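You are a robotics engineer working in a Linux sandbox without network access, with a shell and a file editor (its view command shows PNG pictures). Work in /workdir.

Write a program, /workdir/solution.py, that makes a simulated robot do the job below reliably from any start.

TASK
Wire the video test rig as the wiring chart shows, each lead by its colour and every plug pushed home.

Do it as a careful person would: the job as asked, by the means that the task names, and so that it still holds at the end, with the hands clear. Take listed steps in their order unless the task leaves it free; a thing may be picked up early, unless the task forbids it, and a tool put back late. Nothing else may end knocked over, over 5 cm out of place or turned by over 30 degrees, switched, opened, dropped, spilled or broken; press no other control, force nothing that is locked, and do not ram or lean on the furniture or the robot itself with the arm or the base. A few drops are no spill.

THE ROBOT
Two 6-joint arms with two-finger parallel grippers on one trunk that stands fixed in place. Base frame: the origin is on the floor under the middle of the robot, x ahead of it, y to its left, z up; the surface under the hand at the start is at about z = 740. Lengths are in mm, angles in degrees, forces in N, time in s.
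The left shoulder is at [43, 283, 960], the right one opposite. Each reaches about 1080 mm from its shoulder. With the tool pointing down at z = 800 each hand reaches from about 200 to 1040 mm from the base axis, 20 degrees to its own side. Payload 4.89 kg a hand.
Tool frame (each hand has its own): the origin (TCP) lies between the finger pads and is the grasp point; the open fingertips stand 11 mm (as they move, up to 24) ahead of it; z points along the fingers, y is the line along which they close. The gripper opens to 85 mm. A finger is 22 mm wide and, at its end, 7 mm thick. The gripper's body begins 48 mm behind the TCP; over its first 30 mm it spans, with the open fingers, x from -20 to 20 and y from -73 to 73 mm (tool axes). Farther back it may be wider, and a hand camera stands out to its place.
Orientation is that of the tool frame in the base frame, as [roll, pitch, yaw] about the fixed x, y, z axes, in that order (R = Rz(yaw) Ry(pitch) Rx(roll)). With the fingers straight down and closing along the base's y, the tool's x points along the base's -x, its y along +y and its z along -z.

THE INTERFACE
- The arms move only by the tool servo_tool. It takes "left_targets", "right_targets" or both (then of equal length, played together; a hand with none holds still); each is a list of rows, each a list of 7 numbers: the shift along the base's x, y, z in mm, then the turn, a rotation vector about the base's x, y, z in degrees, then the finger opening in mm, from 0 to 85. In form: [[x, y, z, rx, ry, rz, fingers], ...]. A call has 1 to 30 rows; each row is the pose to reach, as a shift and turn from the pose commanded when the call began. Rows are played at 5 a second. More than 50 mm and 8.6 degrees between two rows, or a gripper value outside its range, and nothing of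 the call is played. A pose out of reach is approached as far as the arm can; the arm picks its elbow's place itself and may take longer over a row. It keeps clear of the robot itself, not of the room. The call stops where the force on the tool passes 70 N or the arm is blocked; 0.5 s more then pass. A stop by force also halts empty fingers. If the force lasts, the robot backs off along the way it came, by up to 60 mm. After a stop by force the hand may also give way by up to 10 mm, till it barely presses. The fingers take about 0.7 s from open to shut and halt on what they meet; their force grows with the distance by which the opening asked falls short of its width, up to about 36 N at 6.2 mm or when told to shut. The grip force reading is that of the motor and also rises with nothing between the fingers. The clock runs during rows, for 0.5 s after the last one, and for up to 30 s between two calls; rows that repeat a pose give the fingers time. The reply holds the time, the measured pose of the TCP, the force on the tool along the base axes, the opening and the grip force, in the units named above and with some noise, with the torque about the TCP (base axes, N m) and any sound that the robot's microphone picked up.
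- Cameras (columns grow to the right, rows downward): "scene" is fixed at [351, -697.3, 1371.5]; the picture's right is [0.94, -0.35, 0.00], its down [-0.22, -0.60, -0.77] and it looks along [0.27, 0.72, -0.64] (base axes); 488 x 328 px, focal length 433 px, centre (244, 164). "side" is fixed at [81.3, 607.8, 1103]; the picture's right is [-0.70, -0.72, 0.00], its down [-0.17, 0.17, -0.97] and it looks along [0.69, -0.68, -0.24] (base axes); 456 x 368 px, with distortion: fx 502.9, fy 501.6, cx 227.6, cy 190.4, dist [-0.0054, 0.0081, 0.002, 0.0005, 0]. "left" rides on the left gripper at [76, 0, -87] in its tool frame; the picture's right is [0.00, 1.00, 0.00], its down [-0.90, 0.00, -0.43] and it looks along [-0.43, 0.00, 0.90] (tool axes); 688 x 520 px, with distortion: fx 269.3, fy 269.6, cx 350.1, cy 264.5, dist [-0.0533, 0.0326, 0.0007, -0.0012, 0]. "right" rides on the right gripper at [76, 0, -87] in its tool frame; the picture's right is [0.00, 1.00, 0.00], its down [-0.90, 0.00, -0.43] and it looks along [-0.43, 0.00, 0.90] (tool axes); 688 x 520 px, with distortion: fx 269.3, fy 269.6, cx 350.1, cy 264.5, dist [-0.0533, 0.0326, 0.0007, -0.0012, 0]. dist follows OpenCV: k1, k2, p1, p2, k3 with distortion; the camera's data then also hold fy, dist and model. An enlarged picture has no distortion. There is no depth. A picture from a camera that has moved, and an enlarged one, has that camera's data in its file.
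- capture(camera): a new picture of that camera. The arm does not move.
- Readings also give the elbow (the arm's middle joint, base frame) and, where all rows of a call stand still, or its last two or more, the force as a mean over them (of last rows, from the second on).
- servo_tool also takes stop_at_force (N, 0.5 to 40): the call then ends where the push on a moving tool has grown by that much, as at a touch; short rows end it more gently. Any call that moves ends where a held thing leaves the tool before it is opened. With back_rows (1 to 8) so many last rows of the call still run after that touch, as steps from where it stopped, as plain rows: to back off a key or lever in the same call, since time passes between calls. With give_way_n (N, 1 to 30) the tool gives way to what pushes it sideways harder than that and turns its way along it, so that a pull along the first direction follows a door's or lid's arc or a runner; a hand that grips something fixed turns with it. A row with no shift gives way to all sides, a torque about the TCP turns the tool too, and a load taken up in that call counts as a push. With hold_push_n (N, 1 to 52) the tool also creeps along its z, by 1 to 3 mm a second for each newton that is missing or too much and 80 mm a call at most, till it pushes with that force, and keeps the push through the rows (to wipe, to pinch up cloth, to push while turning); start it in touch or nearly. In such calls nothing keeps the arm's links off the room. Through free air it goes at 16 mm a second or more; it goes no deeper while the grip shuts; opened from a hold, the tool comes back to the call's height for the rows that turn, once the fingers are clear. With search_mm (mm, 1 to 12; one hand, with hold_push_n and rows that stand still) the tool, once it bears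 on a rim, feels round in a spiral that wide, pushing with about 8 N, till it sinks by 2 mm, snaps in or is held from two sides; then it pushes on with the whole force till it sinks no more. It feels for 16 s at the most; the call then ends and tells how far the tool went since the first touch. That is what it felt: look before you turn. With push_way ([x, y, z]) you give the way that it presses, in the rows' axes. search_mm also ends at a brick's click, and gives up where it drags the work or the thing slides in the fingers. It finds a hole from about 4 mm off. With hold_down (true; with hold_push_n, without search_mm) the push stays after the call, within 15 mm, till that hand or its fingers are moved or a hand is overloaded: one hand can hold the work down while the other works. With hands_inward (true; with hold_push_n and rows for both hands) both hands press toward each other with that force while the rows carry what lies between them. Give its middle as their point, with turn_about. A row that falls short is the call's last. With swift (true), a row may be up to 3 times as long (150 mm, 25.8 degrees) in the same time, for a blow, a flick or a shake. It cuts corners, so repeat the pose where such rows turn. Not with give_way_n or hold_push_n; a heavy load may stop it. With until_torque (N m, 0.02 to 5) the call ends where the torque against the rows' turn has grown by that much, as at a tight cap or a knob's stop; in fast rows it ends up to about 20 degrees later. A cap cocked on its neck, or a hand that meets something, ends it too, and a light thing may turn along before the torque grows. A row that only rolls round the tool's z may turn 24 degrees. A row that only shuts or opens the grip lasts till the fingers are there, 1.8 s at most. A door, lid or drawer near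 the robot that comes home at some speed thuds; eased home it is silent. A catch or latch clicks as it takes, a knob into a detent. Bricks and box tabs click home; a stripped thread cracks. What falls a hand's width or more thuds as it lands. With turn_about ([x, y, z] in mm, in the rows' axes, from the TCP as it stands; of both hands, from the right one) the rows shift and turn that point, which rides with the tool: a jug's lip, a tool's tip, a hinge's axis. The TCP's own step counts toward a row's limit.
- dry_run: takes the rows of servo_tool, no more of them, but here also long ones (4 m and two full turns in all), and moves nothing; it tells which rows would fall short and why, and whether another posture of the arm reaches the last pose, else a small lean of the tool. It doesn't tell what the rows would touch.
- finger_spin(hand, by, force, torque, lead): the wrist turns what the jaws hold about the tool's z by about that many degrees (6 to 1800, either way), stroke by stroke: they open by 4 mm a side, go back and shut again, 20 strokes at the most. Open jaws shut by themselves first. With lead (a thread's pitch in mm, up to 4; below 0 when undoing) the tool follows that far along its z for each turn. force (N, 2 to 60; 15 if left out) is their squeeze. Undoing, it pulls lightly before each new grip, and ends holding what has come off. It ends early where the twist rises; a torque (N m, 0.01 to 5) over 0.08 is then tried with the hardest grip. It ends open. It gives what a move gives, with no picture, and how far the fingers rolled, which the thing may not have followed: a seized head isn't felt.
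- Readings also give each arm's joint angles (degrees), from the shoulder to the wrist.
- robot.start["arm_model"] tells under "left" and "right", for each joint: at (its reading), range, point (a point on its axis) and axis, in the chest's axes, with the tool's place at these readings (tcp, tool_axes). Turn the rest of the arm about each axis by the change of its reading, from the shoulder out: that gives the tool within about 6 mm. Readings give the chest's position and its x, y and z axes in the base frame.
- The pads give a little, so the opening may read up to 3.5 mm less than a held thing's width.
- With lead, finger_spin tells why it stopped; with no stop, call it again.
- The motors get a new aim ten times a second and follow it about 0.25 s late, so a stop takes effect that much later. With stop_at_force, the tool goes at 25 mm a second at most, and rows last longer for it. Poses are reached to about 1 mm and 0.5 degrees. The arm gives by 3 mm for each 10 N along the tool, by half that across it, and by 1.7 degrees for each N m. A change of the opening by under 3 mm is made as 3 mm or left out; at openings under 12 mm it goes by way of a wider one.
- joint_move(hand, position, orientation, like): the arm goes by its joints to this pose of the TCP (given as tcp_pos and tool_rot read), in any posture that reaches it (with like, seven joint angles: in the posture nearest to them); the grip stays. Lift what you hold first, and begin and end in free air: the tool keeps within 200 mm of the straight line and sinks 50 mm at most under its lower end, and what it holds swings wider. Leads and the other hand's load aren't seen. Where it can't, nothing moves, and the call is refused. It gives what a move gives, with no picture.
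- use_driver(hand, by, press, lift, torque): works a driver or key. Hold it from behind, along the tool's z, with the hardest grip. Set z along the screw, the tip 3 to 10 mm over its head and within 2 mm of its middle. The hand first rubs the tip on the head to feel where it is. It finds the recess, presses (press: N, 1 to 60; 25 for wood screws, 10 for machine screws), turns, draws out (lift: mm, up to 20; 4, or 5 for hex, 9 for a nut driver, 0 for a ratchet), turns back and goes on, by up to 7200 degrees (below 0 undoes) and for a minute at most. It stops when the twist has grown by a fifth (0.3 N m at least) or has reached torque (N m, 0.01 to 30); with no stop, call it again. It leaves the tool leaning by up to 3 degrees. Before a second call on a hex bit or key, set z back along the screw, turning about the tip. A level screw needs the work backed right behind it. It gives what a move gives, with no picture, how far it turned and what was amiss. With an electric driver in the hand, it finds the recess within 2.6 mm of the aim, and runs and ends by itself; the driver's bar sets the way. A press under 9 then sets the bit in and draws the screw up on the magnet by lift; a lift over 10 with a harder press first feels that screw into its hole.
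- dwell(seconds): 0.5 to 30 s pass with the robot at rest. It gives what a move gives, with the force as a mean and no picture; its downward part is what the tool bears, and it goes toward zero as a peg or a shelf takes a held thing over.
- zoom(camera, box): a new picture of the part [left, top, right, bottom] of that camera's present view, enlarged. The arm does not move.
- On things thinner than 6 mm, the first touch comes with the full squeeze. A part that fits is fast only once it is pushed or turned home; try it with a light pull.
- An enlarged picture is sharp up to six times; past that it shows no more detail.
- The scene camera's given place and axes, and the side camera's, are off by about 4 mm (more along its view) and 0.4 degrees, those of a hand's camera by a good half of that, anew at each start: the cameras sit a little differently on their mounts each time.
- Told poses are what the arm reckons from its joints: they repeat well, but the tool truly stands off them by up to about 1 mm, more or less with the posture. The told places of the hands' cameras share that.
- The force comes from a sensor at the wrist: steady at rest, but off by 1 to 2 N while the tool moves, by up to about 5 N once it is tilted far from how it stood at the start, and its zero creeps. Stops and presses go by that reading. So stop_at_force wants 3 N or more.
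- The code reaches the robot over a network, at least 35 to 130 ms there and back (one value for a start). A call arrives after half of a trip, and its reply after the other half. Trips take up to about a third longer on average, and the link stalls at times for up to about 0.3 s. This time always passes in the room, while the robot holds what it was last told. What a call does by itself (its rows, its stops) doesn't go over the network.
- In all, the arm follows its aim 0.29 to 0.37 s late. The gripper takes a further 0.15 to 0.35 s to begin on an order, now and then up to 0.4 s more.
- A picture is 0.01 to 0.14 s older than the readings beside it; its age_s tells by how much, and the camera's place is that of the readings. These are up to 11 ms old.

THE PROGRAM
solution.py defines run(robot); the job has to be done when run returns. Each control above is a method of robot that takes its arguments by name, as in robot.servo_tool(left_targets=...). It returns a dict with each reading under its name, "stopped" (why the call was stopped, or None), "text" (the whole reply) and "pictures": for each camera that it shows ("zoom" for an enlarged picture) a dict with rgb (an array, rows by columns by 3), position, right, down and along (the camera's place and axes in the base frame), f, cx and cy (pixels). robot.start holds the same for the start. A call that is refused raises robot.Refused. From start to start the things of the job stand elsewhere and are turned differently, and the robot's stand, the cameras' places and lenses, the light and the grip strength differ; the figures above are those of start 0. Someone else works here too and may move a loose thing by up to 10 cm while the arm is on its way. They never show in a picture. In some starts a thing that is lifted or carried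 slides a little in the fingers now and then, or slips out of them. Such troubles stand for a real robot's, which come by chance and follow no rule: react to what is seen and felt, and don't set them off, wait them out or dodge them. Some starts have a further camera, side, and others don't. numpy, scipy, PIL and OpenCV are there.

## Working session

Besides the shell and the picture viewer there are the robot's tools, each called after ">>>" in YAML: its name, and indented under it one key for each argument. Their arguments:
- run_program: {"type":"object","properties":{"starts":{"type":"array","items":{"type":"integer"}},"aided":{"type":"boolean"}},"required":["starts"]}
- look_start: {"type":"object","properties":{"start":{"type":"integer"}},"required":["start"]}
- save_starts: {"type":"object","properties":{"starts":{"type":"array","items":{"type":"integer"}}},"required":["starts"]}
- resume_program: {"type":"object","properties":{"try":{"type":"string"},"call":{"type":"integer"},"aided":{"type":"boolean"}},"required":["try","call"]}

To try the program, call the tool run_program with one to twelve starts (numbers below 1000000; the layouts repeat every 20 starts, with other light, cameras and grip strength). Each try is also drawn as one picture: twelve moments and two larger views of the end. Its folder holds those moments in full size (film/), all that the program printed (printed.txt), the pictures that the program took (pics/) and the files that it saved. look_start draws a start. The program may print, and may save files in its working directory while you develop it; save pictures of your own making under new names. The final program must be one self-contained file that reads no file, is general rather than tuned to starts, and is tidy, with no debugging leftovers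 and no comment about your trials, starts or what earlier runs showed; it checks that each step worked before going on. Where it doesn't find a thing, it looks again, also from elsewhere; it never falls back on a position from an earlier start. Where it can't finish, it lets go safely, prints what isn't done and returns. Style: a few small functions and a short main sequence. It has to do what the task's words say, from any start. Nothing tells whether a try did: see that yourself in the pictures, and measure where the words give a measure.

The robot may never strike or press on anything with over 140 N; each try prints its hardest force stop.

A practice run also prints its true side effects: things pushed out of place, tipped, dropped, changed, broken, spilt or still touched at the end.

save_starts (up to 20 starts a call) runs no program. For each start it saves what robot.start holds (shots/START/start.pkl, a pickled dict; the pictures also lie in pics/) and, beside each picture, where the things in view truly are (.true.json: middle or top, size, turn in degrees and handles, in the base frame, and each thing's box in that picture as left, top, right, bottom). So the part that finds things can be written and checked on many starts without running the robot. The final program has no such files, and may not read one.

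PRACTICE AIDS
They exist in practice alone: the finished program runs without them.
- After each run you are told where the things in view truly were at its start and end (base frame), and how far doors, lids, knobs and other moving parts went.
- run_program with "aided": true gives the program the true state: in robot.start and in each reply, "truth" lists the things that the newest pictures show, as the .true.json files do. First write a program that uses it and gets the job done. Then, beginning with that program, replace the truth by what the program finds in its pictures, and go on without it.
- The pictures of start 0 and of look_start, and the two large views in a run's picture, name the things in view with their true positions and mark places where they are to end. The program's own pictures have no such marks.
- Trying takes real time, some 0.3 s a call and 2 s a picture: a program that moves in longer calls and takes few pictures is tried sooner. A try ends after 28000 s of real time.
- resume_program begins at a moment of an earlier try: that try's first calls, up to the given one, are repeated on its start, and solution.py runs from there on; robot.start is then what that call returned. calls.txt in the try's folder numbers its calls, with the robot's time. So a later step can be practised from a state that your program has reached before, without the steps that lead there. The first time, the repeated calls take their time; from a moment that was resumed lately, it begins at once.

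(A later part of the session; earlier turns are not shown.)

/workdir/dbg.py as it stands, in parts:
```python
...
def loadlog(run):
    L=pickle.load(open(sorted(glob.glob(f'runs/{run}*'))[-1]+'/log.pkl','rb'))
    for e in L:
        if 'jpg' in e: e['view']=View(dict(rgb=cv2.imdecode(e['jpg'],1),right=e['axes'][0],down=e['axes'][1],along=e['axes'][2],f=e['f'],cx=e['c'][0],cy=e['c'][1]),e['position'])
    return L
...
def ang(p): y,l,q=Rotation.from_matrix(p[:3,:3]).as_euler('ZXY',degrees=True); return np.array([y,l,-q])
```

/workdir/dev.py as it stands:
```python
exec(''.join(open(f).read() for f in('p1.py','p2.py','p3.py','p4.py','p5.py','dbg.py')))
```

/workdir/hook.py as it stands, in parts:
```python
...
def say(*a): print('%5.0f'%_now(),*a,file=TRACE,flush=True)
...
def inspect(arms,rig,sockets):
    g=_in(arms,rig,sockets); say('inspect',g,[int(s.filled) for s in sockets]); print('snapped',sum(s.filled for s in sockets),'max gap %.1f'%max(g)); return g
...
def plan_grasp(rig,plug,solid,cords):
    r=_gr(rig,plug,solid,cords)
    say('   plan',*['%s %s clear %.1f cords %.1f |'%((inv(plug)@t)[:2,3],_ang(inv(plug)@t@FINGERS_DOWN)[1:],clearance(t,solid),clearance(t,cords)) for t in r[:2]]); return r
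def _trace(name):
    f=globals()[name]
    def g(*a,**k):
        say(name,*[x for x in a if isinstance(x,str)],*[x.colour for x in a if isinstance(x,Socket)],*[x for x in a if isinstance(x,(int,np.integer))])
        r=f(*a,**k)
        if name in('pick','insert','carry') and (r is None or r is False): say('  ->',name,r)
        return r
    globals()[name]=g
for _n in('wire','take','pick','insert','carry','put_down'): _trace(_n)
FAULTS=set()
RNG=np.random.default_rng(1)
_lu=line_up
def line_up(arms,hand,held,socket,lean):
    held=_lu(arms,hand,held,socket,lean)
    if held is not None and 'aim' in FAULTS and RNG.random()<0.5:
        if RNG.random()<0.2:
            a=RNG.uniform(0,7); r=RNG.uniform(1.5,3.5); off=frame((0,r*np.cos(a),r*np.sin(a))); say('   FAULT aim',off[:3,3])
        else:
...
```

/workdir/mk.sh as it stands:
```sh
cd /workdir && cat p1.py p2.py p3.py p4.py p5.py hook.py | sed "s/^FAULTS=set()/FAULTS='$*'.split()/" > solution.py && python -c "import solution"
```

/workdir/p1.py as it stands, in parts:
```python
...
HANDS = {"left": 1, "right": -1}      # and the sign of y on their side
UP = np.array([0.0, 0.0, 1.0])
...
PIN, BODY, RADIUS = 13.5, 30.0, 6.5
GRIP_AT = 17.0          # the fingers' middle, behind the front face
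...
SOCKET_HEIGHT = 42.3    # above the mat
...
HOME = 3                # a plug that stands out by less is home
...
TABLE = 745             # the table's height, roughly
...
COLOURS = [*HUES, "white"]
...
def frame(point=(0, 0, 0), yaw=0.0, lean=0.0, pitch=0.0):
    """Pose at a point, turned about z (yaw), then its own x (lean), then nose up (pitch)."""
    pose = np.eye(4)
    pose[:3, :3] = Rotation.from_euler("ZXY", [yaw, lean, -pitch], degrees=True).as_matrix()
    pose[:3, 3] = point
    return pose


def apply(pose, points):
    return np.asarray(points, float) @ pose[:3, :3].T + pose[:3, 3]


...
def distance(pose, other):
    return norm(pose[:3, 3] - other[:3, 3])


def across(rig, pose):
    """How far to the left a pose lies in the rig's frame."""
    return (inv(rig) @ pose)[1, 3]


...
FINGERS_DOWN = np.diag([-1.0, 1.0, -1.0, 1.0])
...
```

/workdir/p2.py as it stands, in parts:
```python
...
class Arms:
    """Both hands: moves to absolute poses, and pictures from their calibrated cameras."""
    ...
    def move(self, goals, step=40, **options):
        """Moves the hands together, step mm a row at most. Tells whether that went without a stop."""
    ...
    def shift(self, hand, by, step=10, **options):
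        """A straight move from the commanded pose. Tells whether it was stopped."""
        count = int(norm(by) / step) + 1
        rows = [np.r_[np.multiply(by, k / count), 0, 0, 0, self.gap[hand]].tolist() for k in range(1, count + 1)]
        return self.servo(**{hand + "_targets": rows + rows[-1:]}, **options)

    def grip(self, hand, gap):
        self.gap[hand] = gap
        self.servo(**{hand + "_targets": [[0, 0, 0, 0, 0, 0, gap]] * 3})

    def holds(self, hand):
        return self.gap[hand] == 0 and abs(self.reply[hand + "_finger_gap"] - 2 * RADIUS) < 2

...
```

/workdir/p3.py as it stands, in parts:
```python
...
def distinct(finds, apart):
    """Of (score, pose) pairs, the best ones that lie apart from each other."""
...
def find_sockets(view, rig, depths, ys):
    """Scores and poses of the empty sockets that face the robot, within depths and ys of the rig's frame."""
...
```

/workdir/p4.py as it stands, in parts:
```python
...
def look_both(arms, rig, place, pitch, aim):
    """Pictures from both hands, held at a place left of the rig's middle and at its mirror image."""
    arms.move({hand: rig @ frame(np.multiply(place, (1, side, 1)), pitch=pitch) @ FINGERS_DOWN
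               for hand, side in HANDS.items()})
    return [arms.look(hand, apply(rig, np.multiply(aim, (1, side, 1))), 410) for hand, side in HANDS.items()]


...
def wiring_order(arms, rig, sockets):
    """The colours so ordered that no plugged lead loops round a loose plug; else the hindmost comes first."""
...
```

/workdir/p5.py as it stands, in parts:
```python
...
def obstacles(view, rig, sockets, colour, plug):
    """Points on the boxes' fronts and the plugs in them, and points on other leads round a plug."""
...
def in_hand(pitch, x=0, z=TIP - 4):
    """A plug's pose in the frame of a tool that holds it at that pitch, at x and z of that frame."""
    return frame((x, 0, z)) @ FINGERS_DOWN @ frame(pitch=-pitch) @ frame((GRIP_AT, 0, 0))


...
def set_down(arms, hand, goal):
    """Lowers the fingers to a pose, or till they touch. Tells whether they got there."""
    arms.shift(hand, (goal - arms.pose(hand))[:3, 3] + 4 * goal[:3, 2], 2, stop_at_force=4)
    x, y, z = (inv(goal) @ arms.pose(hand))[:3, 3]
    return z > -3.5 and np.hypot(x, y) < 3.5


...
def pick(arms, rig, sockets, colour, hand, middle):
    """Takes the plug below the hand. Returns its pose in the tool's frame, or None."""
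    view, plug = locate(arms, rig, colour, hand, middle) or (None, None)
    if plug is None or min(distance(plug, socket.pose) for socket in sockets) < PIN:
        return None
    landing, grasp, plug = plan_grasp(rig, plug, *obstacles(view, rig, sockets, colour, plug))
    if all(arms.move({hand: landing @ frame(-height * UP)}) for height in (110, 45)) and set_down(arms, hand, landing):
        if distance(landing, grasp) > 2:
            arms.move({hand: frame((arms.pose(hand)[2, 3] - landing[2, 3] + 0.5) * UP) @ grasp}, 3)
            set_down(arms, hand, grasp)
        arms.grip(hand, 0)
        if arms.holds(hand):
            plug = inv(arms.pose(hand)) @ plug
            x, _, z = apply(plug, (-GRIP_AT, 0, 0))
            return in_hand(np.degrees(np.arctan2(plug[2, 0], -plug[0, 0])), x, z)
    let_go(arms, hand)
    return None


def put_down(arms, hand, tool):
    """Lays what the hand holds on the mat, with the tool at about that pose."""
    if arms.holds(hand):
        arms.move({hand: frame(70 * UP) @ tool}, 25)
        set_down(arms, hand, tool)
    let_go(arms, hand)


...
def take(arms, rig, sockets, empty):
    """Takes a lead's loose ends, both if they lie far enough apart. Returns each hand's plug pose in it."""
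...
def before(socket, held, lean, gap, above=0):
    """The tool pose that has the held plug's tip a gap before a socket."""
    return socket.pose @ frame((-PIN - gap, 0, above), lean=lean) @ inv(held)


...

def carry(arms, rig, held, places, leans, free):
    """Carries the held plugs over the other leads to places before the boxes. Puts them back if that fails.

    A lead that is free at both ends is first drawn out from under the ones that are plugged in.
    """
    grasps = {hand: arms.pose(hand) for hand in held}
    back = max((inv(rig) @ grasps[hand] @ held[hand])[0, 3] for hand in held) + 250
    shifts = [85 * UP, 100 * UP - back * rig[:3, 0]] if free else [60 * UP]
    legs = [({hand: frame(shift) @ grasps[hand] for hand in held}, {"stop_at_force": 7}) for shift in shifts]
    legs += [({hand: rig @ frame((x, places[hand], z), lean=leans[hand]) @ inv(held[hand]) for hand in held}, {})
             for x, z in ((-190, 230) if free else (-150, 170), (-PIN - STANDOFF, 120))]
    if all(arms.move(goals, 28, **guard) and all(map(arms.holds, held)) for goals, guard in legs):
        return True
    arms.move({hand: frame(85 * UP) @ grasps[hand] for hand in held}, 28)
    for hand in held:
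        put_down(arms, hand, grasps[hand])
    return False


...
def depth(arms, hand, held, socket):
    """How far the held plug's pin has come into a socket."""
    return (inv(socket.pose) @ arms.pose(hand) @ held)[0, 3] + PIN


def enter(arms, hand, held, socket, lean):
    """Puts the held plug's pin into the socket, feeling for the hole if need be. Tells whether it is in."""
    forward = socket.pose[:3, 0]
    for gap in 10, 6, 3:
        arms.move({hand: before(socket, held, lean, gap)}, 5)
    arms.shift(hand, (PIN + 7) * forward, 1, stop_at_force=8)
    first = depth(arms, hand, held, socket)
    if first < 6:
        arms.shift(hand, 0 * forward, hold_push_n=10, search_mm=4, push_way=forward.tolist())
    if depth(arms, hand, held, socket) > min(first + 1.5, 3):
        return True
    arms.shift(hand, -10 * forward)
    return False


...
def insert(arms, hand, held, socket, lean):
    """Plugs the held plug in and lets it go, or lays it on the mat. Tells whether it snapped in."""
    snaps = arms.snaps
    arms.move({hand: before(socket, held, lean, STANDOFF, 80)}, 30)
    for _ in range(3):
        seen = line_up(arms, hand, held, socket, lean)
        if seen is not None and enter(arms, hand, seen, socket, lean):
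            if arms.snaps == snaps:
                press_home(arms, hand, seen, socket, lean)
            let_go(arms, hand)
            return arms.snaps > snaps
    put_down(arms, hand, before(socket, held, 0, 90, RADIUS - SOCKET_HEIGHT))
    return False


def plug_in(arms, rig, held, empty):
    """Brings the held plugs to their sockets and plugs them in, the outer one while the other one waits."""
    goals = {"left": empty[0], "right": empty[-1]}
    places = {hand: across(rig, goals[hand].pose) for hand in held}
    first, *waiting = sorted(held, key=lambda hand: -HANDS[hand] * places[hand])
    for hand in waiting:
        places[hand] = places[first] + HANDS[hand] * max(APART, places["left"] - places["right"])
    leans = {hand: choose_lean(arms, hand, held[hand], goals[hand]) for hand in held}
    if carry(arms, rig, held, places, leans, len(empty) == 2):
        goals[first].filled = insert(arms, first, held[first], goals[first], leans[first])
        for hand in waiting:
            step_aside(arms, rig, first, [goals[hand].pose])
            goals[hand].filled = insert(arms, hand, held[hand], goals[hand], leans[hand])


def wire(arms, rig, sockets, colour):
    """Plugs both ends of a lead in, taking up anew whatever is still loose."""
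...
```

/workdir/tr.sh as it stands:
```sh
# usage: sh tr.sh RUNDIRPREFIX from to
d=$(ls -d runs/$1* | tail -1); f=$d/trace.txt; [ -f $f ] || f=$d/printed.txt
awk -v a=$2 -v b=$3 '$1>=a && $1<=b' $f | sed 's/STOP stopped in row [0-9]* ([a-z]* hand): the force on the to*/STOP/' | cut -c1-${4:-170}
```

```bash
cd /workdir; sh tr.sh 016_start41 650 760 200; echo; sh tr.sh 016_start44 530 580 200; echo;  sh tr.sh 016_start47 494 540 200
```

```text
  651    set_down r [-100.3 -175.6   25.9] F[0.4 0.7 2.1] g22.0 STOP
  653 carry True
  671 insert right purple 0
  674    #307 held purple c0.44 d[ 1.1  0.  -0.8] a[-0.4  0.   0.8]
  674    #308 ring c0.44 d[-0.  -0.6  0.9] at [   0.2 -297.6   43.2]
  683    enter r tip [12.8  0.1 -1.6] F[ 1.4 -0.7 -0.1] g12.8 STOP
  687    press_home r tip [18.3  0.  -1.8] F[-1.9 -1.2 -0.5] g12.8 STOP heard: snap
  693 insert left purple 0
  696    #319 held purple c0.43 d[ 1.2 -0.1 -0.5] a[-0.   0.   0.6]
  696    #320 ring c0.48 d[ 1.5 -0.2  0.8] at [   1.3 -186.2   43.1]
  696    FAULT pitch 9
  698    MOVE SHORT in enter {'left': array([-5.6,  1.3, -2.7])}
  699    MOVE SHORT in enter {'left': array([-8.6,  2.1, -2.9])}
  700    MOVE SHORT in enter {'left': array([-12.1,   2.6,  -2.4])}
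  703    enter l tip [-9.   4.4 -0.9] F[-0.4  0.1 -0.3] g12.8 
  715    enter l tip [-7.1  5.4 -0.7] F[-0.6 -0.1 -1. ] g12.8 
  717    press_home l tip [-5.5  5.3 -0.7] F[-0.3  0.  -0.9] g12.8 
  718    rock l tip [-3.7  6.4 -0.8] F[-0.8  0.  -1. ] g12.8 
  719    rock l tip [ 1.7  7.2 -1.2] F[-0.4  0.1 -0.6] g12.8 
  720    rock l tip [ 2.1  8.9 -1.1] F[-0.6  0.2 -0.2] g12.8 
  723    rock l tip [ 3.   7.8 -0.9] F[-23.2   7.1   0.9] g12.8 
  727    MOVE SHORT in press_home {'left': array([7.4, 1.5, 1.3])}
  733   -> insert False
  733 take
  739 pick purple right
  741    #341,343 plug purple c0.56 a[-12.5   0.   -0.4] at [ -11.2 -175.8    5.5]
  741    plan [-51.3   0. ] [ 0. 25.] clear 4.3 cords 3.5 | [-51.4  -7.9] [ 3. 14.] clear 4.5 cords 11.8 |
  751    set_down r [ -61.5 -164.    26.5] F[-0.1 -0.9  1.5] g22.0 STOP
  754    set_down r [ -62.9 -172.6   27. ] F[ 0.  -0.2  1.1] g22.0 STOP
  760   -> pick None
  760 take

  532 insert right orange 0
  533    MOVE SHORT in insert {'right': array([ -1.4, -15.9,  -0.4])}
  535    #262 held orange c0.46 d[ 1.   0.2 -0.4] a[ 0.1 -0.   1.6]
  535    #263 ring c0.52 d[0.3 0.7 0. ] at [  0.4 151.4  42.3]
  535    FAULT pitch 8
  537    MOVE SHORT in enter {'right': array([-11.7,  -0.8,  -5.9])}
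  538    MOVE SHORT in enter {'right': array([-14.9,  -1.4,  -6. ])}
  539    MOVE SHORT in enter {'right': array([-18.3,  -2.1,  -6.2])}
  541    enter r tip [-14.4  -3.7  -0.2] F[ 0.5 -0.3  0.3] g12.9 
  554    enter r tip [-11.5  -4.5  -0.1] F[ 0.8 -1.   0.3] g12.9 
  555    press_home r tip [-10.7  -5.1  -0.1] F[ 0.4 -1.1  0.3] g12.9 
  556    rock r tip [-8.6 -6.2  0. ] F[ 0.7 -0.9  0.1] g12.9 
  557    rock r tip [-4.9 -6.9 -0.5] F[ 0.7 -1.1  0.6] g12.9 
  558    rock r tip [-4.6 -7.7 -0.7] F[ 0.4 -1.3  0.5] g12.9 
  561    rock r tip [ 2.6 -6.6 -1.1] F[-19.4  -6.2   3.2] g12.9 
  564    MOVE SHORT in press_home {'right': array([ 4.2, -4.9, -5. ])}
  570   -> insert False
  570 take
  576 pick orange left
  578    #284,286 plug orange c0.48 a[16.9  0.  -1.1] at [-10.8 149.4   3.6]
  578    plan [-56.3   0. ] [ 0. 25.] clear 6.9 cords -1.9 | [-56.3  10.5] [ 0. 14.] clear 4.7 cords 7.0 |

  496 insert right orange 0
  497    MOVE SHORT in insert {'right': array([ -1.2, -13. ,  -0.5])}
  499    #254 held orange c0.49 d[ 1.3  0.  -0.4] a[ 0.  -0.   0.3]
  499    #255 ring c0.56 d[ 0.6  1.2 -0.4] at [  0.7 151.   41.9]
  501    #257 held orange c0.49 d[ 0.1  0.1 -0.1] a[ 0.  -0.   0.1]
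  501    #258 ring c0.54 d[ 0.  -0.   0.1] at [  0.7 150.9  42. ]
  502    #260 held orange c0.48 d[-0. -0.  0.] a[ 0. -0. -0.]
  502    #261 ring c0.50 d[ 0.1 -0.2  0.2] at [  0.7 150.7  42.2]
  504    #263 held orange c0.48 d[ 0.1 -0.   0. ] a[ 0.  -0.   0.1]
  504    #264 ring c0.57 d[ 0.1 -0.  -0.3] at [  0.8 150.7  41.9]
  505    #266 held orange c0.48 d[ 1.3 -0.1 -0.3] a[-0.   0.   0.4]
  505    #267 ring c0.54 d[0.  0.  0.1] at [  0.9 150.7  41.9]
  505    FAULT aim [ 0.  -1.7  0.4]
  507    MOVE SHORT in enter {'right': array([-7.4, -3.1, -0.3])}
  508    MOVE SHORT in enter {'right': array([-9.6, -4.3, -0.2])}
  508    MOVE SHORT in enter {'right': array([-11.2,  -4.5,  -0.2])}
  510    enter r tip [-9.7 -6.2 -0.2] F[-0.1 -0.7 -1.2] g12.8 
  523    enter r tip [-7.  -7.1 -0.2] F[-0.4 -0.2 -1.1] g12.8 
  525    press_home r tip [-4.6 -7.9 -0.1] F[-0.6 -0.2 -1. ] g12.8 
  525    rock r tip [-2.5 -8.5 -0.3] F[-0.4 -0.3 -1.2] g12.8 
  526    rock r tip [ 0.8 -9.7  0.1] F[-4.  -0.8 -0.7] g12.8 
  527    rock r tip [ 0.9 -9.7  0.2] F[-4.5  1.8 -0.7] g12.8 
  530    rock r tip [ 1.1 -8.9  0.2] F[-21.4  -3.   -0.3] g12.8 
  534    MOVE SHORT in press_home {'right': array([ 6.1, -5.4, -3.8])}
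  539   -> insert False
  539 take
```

```bash
cd /workdir; grep -n "def \|APART" sol_v1.py | sed -n 40,80p; sed -n '/^def plug_in/,/^def run/p' sol_v1.py | head -70; grep -n "" runs/016_start41/calls.txt | sed -n '/ 69[0-9]\./p' | cut -c1-200 | head -20
```

```text
356:def read_chart(columns, hues, ys):
381:def look_both(arms, rig, place, pitch, aim):
388:def feel_mat(arms, rig, view):
401:def find_mat(arms):
421:def find_row(arms, mat):
437:def survey(arms):
452:def clearance(tool, points):
463:def astride(plug, along, lean, pitch):
470:def plan_grasp(rig, plug, solid, cords):
476:    def landing_cost(along, lean, pitch):
481:    def drawn(by):
484:    def grasp_cost(by, lean, pitch):
493:def obstacles(view, rig, sockets, colour, plug):
505:def hover(middle):
510:def pick(arms, rig, sockets, colour, hand, middle):
535:def set_down(arms, hand, goal):
543:def before(socket, held, lean, gap, above=0):
548:def line_up(arms, hand, held, socket, lean):
564:def insert(arms, hand, held, socket, lean):
583:def let_go(arms, hand):
589:def find_loose(arms, rig, colour, count):
601:def aside(rig, hand, y):
603:    return rig @ frame((-130, HANDS[hand] * max(HANDS[hand] * y + APART, 150), 250)) @ FINGERS_DOWN
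606:def take(arms, rig, sockets, empty):
610:    if len(middles) == 2 and ys[0] - ys[1] > APART:
629:def draw_out(arms, rig, held):
636:def plug_in(arms, rig, held, goals):
642:        wait[order[1]] = y[order[0]] + HANDS[order[1]] * max(APART, y["left"] - y["right"])
658:def wire(arms, rig, sockets, colour):
673:def run(robot):
686:def _now(): return CTX['arms'].reply['time'] if 'arms' in CTX else 0
687:def say(*a): print('%5.0f'%_now(),*a)
688:def _rel(p): return inv(CTX['rig'])@p if 'rig' in CTX else p
689:def _ang(p): y,l,q=Rotation.from_matrix(p[:3,:3]).as_euler('ZXY',degrees=True); return np.array([y,l,-q])
691:def _i(self,robot): _init(self,robot); CTX['arms']=self
694:def _l(self,hand,point,width):
701:def _s(self,**k):
714:def _m(self,goals,*a,**k):
720:def fit_plug(view,colour,pose,spread):
725:def fit_held(view,colour,pose):
730:def fit_socket(view,pose,spread):
def plug_in(arms, rig, held, goals):
    """Carries the held plugs over the other leads and pushes them home, the outer one first."""
    y = {hand: (inv(rig) @ goals[hand].pose)[1, 3] for hand in held}
    order = sorted(held, key=lambda hand: -HANDS[hand] * y[hand])
    wait = dict(y)
    if len(held) == 2:
        wait[order[1]] = y[order[0]] + HANDS[order[1]] * max(APART, y["left"] - y["right"])
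    leans = {hand: next((lean for lean in -HANDS[hand] * np.array([0, 8, 16, 24])
                         if arms.reaches(hand, before(goals[hand], held[hand], lean, -PIN - 10, 60))), 0) for hand in held}
    for x, z in ((-190, 230), (-PIN - STANDOFF, 120)) if len(held) == 2 else ((-150, 170), (-PIN - STANDOFF, 120)):
        for _ in range(2):
            if arms.move({hand: rig @ frame((x, wait[hand], z), lean=leans[hand]) @ inv(held[hand]) for hand in held}, 30):
                break
    for hand in order:
        if arms.holds(hand):
            arms.move({hand: before(goals[hand], held[hand], leans[hand], STANDOFF, 80)}, 30)
            goals[hand].filled = insert(arms, hand, held[hand], goals[hand], leans[hand])
        let_go(arms, hand)
        if hand != order[-1]:
            arms.move({hand: aside(rig, hand, y[order[-1]])})


def wire(arms, rig, sockets, colour):
    """Plugs both ends of a lead in, taking up anew whatever is still loose."""
    for _ in range(4):
        empty = [socket for socket in sockets if socket.colour == colour and not socket.filled]
        if not empty:
            return
        held = take(arms, rig, sockets, empty)
        if held and len(empty) == 2:
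            draw_out(arms, rig, held)
        elif held:
            arms.move({hand: frame(60 * UP) @ arms.pose(hand) for hand in held}, 20)
        if held:
            plug_in(arms, rig, held, {"left": empty[0], "right": empty[-1]})


def run(robot):
333:333 690.9 s servo_tool
334:334 692.6 s servo_tool
335:335 694.4 s servo_tool
336:336 696.4 s servo_tool
337:337 696.5 s zoom
338:338 696.9 s zoom
339:339 698.4 s servo_tool
340:340 699.4 s servo_tool
```

```bash
cd /workdir; grep -c "MOVE SHORT" runs/01[456]*/trace.txt runs/014*/printed.txt 2>/dev/null | tr '\n' ' '; grep -h "MOVE SHORT" runs/015*/trace.txt | head; awk '$2>494 && $2<510' runs/016_start47/calls.txt | tr '\n' ';'; sh tr.sh 016_start47 440 497 200; cat > t2.py <<'E'
exec(open('dev.py').read())
L=loadlog('016_start47'); rig=[e for e in L if e['who']=='rig'][0]['rig']; print(rig[:3,3])
for e in L:
    if e['who']=='servo' and 455<e['t']<510: print(round(e['t'],1),e['by'],*[(h,(inv(rig)@t)[:3,3].round(),ang(inv(rig)@t@FINGERS_DOWN).round()) for h,t in e['tool'].items()])
E
python t2.py
```

```text
runs/015_start27/trace.txt:0 runs/015_start32/trace.txt:0 runs/015_start33/trace.txt:2 runs/015_start34/trace.txt:1 runs/015_start35/trace.txt:0 runs/015_start36/trace.txt:1 runs/015_start37/trace.txt:0 runs/015_start38/trace.txt:0 runs/016_start40/trace.txt:0 runs/016_start41/trace.txt:7 runs/016_start42/trace.txt:2 runs/016_start43/trace.txt:0 runs/016_start44/trace.txt:7 runs/016_start45/trace.txt:1 runs/016_start47/trace.txt:6 runs/016_start50/trace.txt:17 runs/014_start20/printed.txt:0 runs/014_start21/printed.txt:0 runs/014_start22/printed.txt:0 runs/014_start23/printed.txt:0 runs/014_start24/printed.txt:0 runs/014_start25/printed.txt:0 runs/014_start26/printed.txt:0 runs/014_start27/printed.txt:0 runs/014_start28/printed.txt:0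 runs/014_start29/printed.txt:1 runs/014_start30/printed.txt:2 runs/014_start31/printed.txt:0    63    MOVE SHORT in pick {'right': array([3.2, 0.4, 5.7])}
  111    MOVE SHORT in draw_out {'left': array([-0.2, -0.2, -0.1]), 'right': array([-1. , -0.1, -1. ])}
   46    MOVE SHORT in pick {'left': array([ 1.4, -0. ,  6.7])}
  419    MOVE SHORT in draw_out {'left': array([-0.2, -0.1,  0.1]), 'right': array([-0.2,  0.2, -0.8])}
263 494.2 s servo_tool;264 495.8 s servo_tool;265 497.3 s servo_tool;266 499.2 s servo_tool;267 499.2 s zoom;268 499.5 s zoom;269 500.7 s servo_tool;270 500.7 s zoom;271 501.1 s zoom;272 502.4 s servo_tool;273 502.4 s zoom;274 502.8 s zoom;275 503.7 s servo_tool;276 503.7 s zoom;277 504.1 s zoom;278 505.3 s servo_tool;279 505.4 s zoom;280 505.7 s zoom;281 506.6 s servo_tool;282 507.7 s servo_tool;283 508.5 s servo_tool;  440    set_down l [-70.6 146.7  23.8] F[ 0.1 -0.2  0.9] g22.1 STOP
  443    set_down l [-89.9 137.3  26.7] F[0.5 0.3 0.3] g22.1 STOP
  445 pick orange right
  446    #229,231 plug orange c0.53 a[-85.1   0.    0. ] at [ -66.5 -330.9    7.7]
  446    plan [-21.9   0. ] [ 0. 14.] clear 3.4 cords 99.0 | [-22.1  -1.4] [ 3. 14.] clear 8.4 cords 99.0 |
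  456    set_down r [ -68.1 -309.2   25.6] F[-0.3 -0.4  0.9] g22.1 STOP
  458 carry True
  476 insert left orange 0
  479    #242 held orange c0.32 d[-0.4 -0.   0.2] a[ 0.2 -0.   0.7]
  479    #243 ring c0.47 d[-0.2  0.5  0.3] at [ -0.4 253.3  42.6]
  487    enter l tip [ 9.9 -0.2 -0.3] F[ 0.7 -0.3 -1.4] g13.2 STOP
  491    press_home l tip [16.  -0.1 -0.5] F[-3.  -2.5  0.6] g13.2 STOP heard: snap
  496 insert right orange 0
  497    MOVE SHORT in insert {'right': array([ -1.2, -13. ,  -0.5])}
[765.8  132.38 750.  ]
456.1 set_down ('right', array([ -68., -309.,   26.]), array([-85.,   0.,  14.]))
457.9 pick ('right', array([ -68., -309.,   26.]), array([-85.,   0.,  14.]))
462.4 carry ('left', array([-91., 136., 112.]), array([90., -3., 14.])) ('right', array([ -68., -308.,  110.]), array([-85.,  -0.,  14.]))
470.6 carry ('left', array([-274.,  138.,  126.]), array([90., -3., 14.])) ('right', array([-252., -310.,  126.]), array([-85.,   0.,  14.]))
474.2 carry ('left', array([-212.,  253.,  250.]), array([ 0., -0., 14.])) ('right', array([-213.,   43.,  250.]), array([-0., -0., 14.]))
476.5 carry ('left', array([-53., 253., 139.]), array([-0.,  0., 14.])) ('right', array([-53.,  42., 139.]), array([ 0.,  0., 14.]))
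477.5 insert ('left', array([-54., 253., 143.]), array([ 0., -0., 14.]))
479.3 line_up ('left', array([-53., 253.,  63.]), array([ 0., -0., 14.]))
481.2 enter ('left', array([-46., 253.,  63.]), array([-0.,  0., 13.]))
482.2 enter ('left', array([-41., 253.,  63.]), array([-0.,  0., 13.]))
483.2 enter ('left', array([-38., 254.,  63.]), array([ 0.,  0., 13.]))
487.3 enter ('left', array([-25., 253.,  63.]), array([ 0.,  0., 13.]))
490.7 press_home ('left', array([-19., 253.,  63.]), array([-0., -0., 13.]))
492.4 let_go ('left', array([-18., 254.,  63.]), array([-0.,  0., 13.]))
494.2 let_go ('left', array([-43., 255., 170.]), array([-0.,  0., 13.]))
495.8 step_aside ('left', array([-130.,  359.,  250.]), array([0., 0., 0.]))
497.3 insert ('right', array([-54., 137., 141.]), array([ 0.,  0., 14.]))
499.2 line_up ('right', array([-54., 149.,  62.]), array([-0.,  0., 14.]))
500.7 line_up ('right', array([-54., 149.,  62.]), array([-0.,  0., 14.]))
502.4 line_up ('right', array([-55., 149.,  61.]), array([ 0.,  0., 14.]))
503.7 line_up ('right', array([-55., 149.,  61.]), array([ 0.,  0., 14.]))
505.3 line_up ('right', array([-53., 149.,  61.]), array([ 0.,  0., 14.]))
506.6 enter ('right', array([-53., 149.,  61.]), array([ 0.,  0., 14.]))
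507.7 enter ('right', array([-51., 148.,  61.]), array([-0.,  0., 14.]))
508.5 enter ('right', array([-50., 148.,  61.]), array([-0.,  0., 14.]))
```

```bash
cd /workdir; cp p5.py p5_old.py; python - <<'E'
import re
def sub(f,a,b):
    s=open(f).read(); assert s.count(a)==1,(f,a,s.count(a)); open(f,'w').write(s.replace(a,b))
sub('p2.py',"count = int(norm(by) / step) + 1","count = min(int(norm(by) / step) + 1, 29)")
sub('p4.py','''def find_row(arms, mat):
    """The rig's frame and the poses of all sockets, from left to right."""
    finds = []
    for place in (-100, 170, 190), (-130, 230, 220), (-150, 120, 200):
        for view in look_both(arms, mat, place, 25, (10, place[1], SOCKET_HEIGHT)):
            finds += find_sockets(view, mat, (-60, 120), (-420, 420))
        points = np.array([pose[:3, 3] for _, pose in distinct(finds, 28)[:2 * len(COLOURS)]])
''','''def scan_sockets(arms, rig):
    """Poses of the empty sockets seen so far, the clearest first, from one pair of places after another."""
    finds = []
    for place in (-100, 170, 190), (-130, 230, 220), (-150, 120, 200):
        for view in look_both(arms, rig, place, 25, (10, place[1], SOCKET_HEIGHT)):
            finds += find_sockets(view, rig, (-60, 120), (-420, 420))
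        yield [pose for _, pose in distinct(finds, 28)]


def find_row(arms, mat):
    """The rig's frame and the poses of all sockets, from left to right."""
    for poses in scan_sockets(arms, mat):
        points = np.array([pose[:3, 3] for pose in poses[:2 * len(COLOURS)]])
''')
sub('p4.py','''def survey(arms):''','''def find_again(arms, rig, socket):
    """Takes note of where an empty socket is now, in case its box has shifted."""
    for poses in scan_sockets(arms, rig):
        for pose in poses:
            if abs(across(socket.pose, pose)) < 15 and distance(socket.pose, pose) < 40:
                socket.pose = pose
                return


def survey(arms):''')
sub('p5.py','''    landing, grasp, plug = plan_grasp(rig, plug, *obstacles(view, rig, sockets, colour, plug))
    if all(arms.move({hand: landing @ frame(-height * UP)}) for height in (110, 45)) and set_down(arms, hand, landing):
        if distance(landing, grasp) > 2:
            arms.move({hand: frame((arms.pose(hand)[2, 3] - landing[2, 3] + 0.5) * UP) @ grasp}, 3)
            set_down(arms, hand, grasp)
        arms.grip(hand, 0)
        if arms.holds(hand):
            plug = inv(arms.pose(hand)) @ plug
            x, _, z = apply(plug, (-GRIP_AT, 0, 0))
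            return in_hand(np.degrees(np.arctan2(plug[2, 0], -plug[0, 0])), x, z)
    let_go(arms, hand)
    return None


def put_down(arms, hand, tool):
    """Lays what the hand holds on the mat, with the tool at about that pose."""
    if arms.holds(hand):
        arms.move({hand: frame(70 * UP) @ tool}, 25)
        set_down(arms, hand, tool)
    let_go(arms, hand)
''','''    landing, grasp, drawn = plan_grasp(rig, plug, *obstacles(view, rig, sockets, colour, plug))
    if all(arms.move({hand: landing @ frame(-height * UP)}) for height in (110, 45)) and set_down(arms, hand, landing):
        if abs((inv(plug) @ drawn)[0, 3]) > 10:      # open fingers can't draw it lengthwise: pull it out for a new try
            arms.grip(hand, 0)
            arms.shift(hand, 2 * UP - 70 * rig[:3, 0], 4, stop_at_force=6)
        elif close_on(arms, hand, landing, grasp):
            held = inv(arms.pose(hand)) @ drawn
            x, _, z = apply(held, (-GRIP_AT, 0, 0))
            return in_hand(np.degrees(np.arctan2(held[2, 0], -held[0, 0])), x, z)
    let_go(arms, hand)
    return None


def put_down(arms, tools):
    """Lays what the hands hold on the mat, with the tools at about those poses."""
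    for height in 85, 25:
        arms.move({hand: frame((height if arms.holds(hand) else 85) * UP) @ tools[hand] for hand in tools}, 25)
    for hand in tools:
        if arms.holds(hand):
            set_down(arms, hand, tools[hand])
        let_go(arms, hand)
''')
sub('p5.py','''def let_go(arms, hand):
''','''def close_on(arms, hand, landing, grasp):
    """Slides the fingers from where they landed to the grasp, and shuts them. Tells whether they hold a plug."""
    if distance(landing, grasp) > 2:
        arms.move({hand: frame((arms.pose(hand)[2, 3] - landing[2, 3] + 0.5) * UP) @ grasp}, 3)
        set_down(arms, hand, grasp)
    arms.grip(hand, 0)
    return arms.holds(hand)


def let_go(arms, hand):
''')
sub('p5.py','def carry(arms, rig, held, places, leans, free):','def carry(arms, rig, held, places, free):')
sub('p5.py','frame((x, places[hand], z), lean=leans[hand])','frame((x, places[hand], z))')
sub('p5.py','''    arms.move({hand: frame(85 * UP) @ grasps[hand] for hand in held}, 28)
    for hand in held:
        put_down(arms, hand, grasps[hand])
    return False''','''    put_down(arms, grasps)
    return False''')
sub('p5.py','''    first = depth(arms, hand, held, socket)
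    if first < 6:
''','''    if -4 < depth(arms, hand, held, socket) < 6:
''')
sub('p5.py','''> min(first + 1.5, 3):''','> 3:')
sub('p5.py','''def insert(arms, hand, held, socket, lean):
    """Plugs the held plug in and lets it go, or lays it on the mat. Tells whether it snapped in."""
    snaps = arms.snaps
''','''def insert(arms, hand, held, socket):
    """Plugs the held plug in and lets it go, or lays it on the mat. Tells whether it snapped in."""
    snaps, lean = arms.snaps, choose_lean(arms, hand, held, socket)
''')
sub('p5.py','put_down(arms, hand, before(socket, held, 0, 90, RADIUS - SOCKET_HEIGHT))','put_down(arms, {hand: before(socket, held, 0, 90, RADIUS - SOCKET_HEIGHT)})')
sub('p5.py','''    leans = {hand: choose_lean(arms, hand, held[hand], goals[hand]) for hand in held}
    if carry(arms, rig, held, places, leans, len(empty) == 2):
        goals[first].filled = insert(arms, first, held[first], goals[first], leans[first])
''','''    if carry(arms, rig, held, places, len(empty) == 2):
        goals[first].filled = insert(arms, first, held[first], goals[first])
''')
sub('p5.py','goals[hand], leans[hand])','goals[hand])')
s=open('p5.py').read(); s=s[:s.index('def wire(')]+'''def wire(arms, rig, sockets, colour):
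    """Plugs both ends of a lead in, taking up anew whatever is still loose."""
    for attempt in range(8):
        empty = [socket for socket in sockets if socket.colour == colour and not socket.filled]
        if not empty:
            return
        for socket in empty if attempt else ():
            find_again(arms, rig, socket)
        held = take(arms, rig, sockets, empty)
        if held:
            plug_in(arms, rig, held, empty)


def give_up(arms):
    """Lowers what the hands hold till it touches, lets it go, and raises them."""
    for hand in HANDS:
        if arms.holds(hand):
            arms.shift(hand, (TABLE - arms.pose(hand)[2, 3]) * UP, 4, stop_at_force=4)
        let_go(arms, hand)


def run(robot):
    arms = Arms(robot)
    try:
        rig, sockets = survey(arms)
        for colour in wiring_order(arms, rig, sockets):
            wire(arms, rig, sockets, colour)
        for socket, gap in zip(sockets, inspect(arms, rig, sockets)):
            if gap > HOME:
                print(f"Not done: one {socket.colour} plug is not seen home in its socket.")
    except (Failure, robot.Refused) as trouble:
        print(f"Not done: the wiring, since {trouble}.")
        give_up(arms)
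'''
open('p5.py','w').write(s)
sub('hook.py',"for _n in('wire','take','pick','insert','carry','put_down'): _trace(_n)","""for _n in('wire','take','pick','insert','carry','put_down'): _trace(_n)
_fa=find_again
def find_again(arms,rig,socket):
    p=socket.pose; _fa(arms,rig,socket); say('   again',socket.colour,(inv(p)@socket.pose)[:3,3] if p is not socket.pose else 'NOT FOUND')
_cl=choose_lean
def choose_lean(*a):
    l=_cl(*a)
    if l: say('   lean',l)
    return l""")
E
sh mk.sh drop late; grep -h "inspect" runs/016*/trace.txt; sed -n '/^    if .drop. in FAULTS/,/^    else/p' hook.py
```

```text
  966 inspect [-2.4 -1.9 -2.  -0.9 -3.6 -3.3 -3.3 -2.9 -3.  -1.6 -2.8 -1.6  inf -3.3] [1, 1, 1, 1, 1, 1, 1, 1, 1, 1, 1, 1, 0, 1]
  750 inspect [-2.  -5.1 -0.5 -0.9 -2.4 -3.  -2.5 -3.1 -2.  -2.1 -2.1 -1.9 -2.2 -2.1] [1, 1, 1, 1, 1, 1, 1, 1, 1, 1, 1, 1, 1, 1]
  866 inspect [-2.9 -2.4 -3.4  inf -2.9 -3.1 -2.5 -4.  -5.4 -3.7 -2.1 -1.2 -1.4 -2.8] [1, 1, 1, 0, 1, 1, 1, 1, 1, 1, 1, 1, 1, 1]
  769 inspect [-2.5 -0.6 -1.4  1.  -4.  -4.1 -4.  -4.2 -4.  -2.8 -3.5 -2.9 -2.8 -5. ] [1, 1, 1, 1, 1, 1, 1, 1, 1, 1, 1, 1, 1, 1]
    if 'drop' in FAULTS and any(self.holds(h) for h in goals):
        f=sys._getframe(1)
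        while f.f_code.co_name.startswith('<'): f=f.f_back
        who=f.f_code.co_name; CTX['leg']=CTX.get('leg',0)+1 if CTX.get('last')==who else 0; CTX['last']=who
        p={('carry',0):0.22}.get((who,CTX['leg']),0.05 if who in('carry','insert','line_up') and 'late' in FAULTS else 0)
        if RNG.random()<p:
            h=RNG.choice([h for h in goals if self.holds(h)]); say('   FAULT drop',h,who,CTX['leg']); self.grip(h,30); self.grip(h,0)
    else: CTX['last']=None
```

```bash
cd /workdir; python - <<'E'
s=open('p5.py').read()
s=s.replace('''            if gap > HOME:
                print(f"Not done: one {socket.colour} plug is not seen home in its socket.")''','''            if gap > HOME or not socket.filled:
                print(f"Not done: one {socket.colour} plug is not home in its socket.")''')
open('p5.py','w').write(s)
E
sh mk.sh drop late
```

```text
(no output)
```

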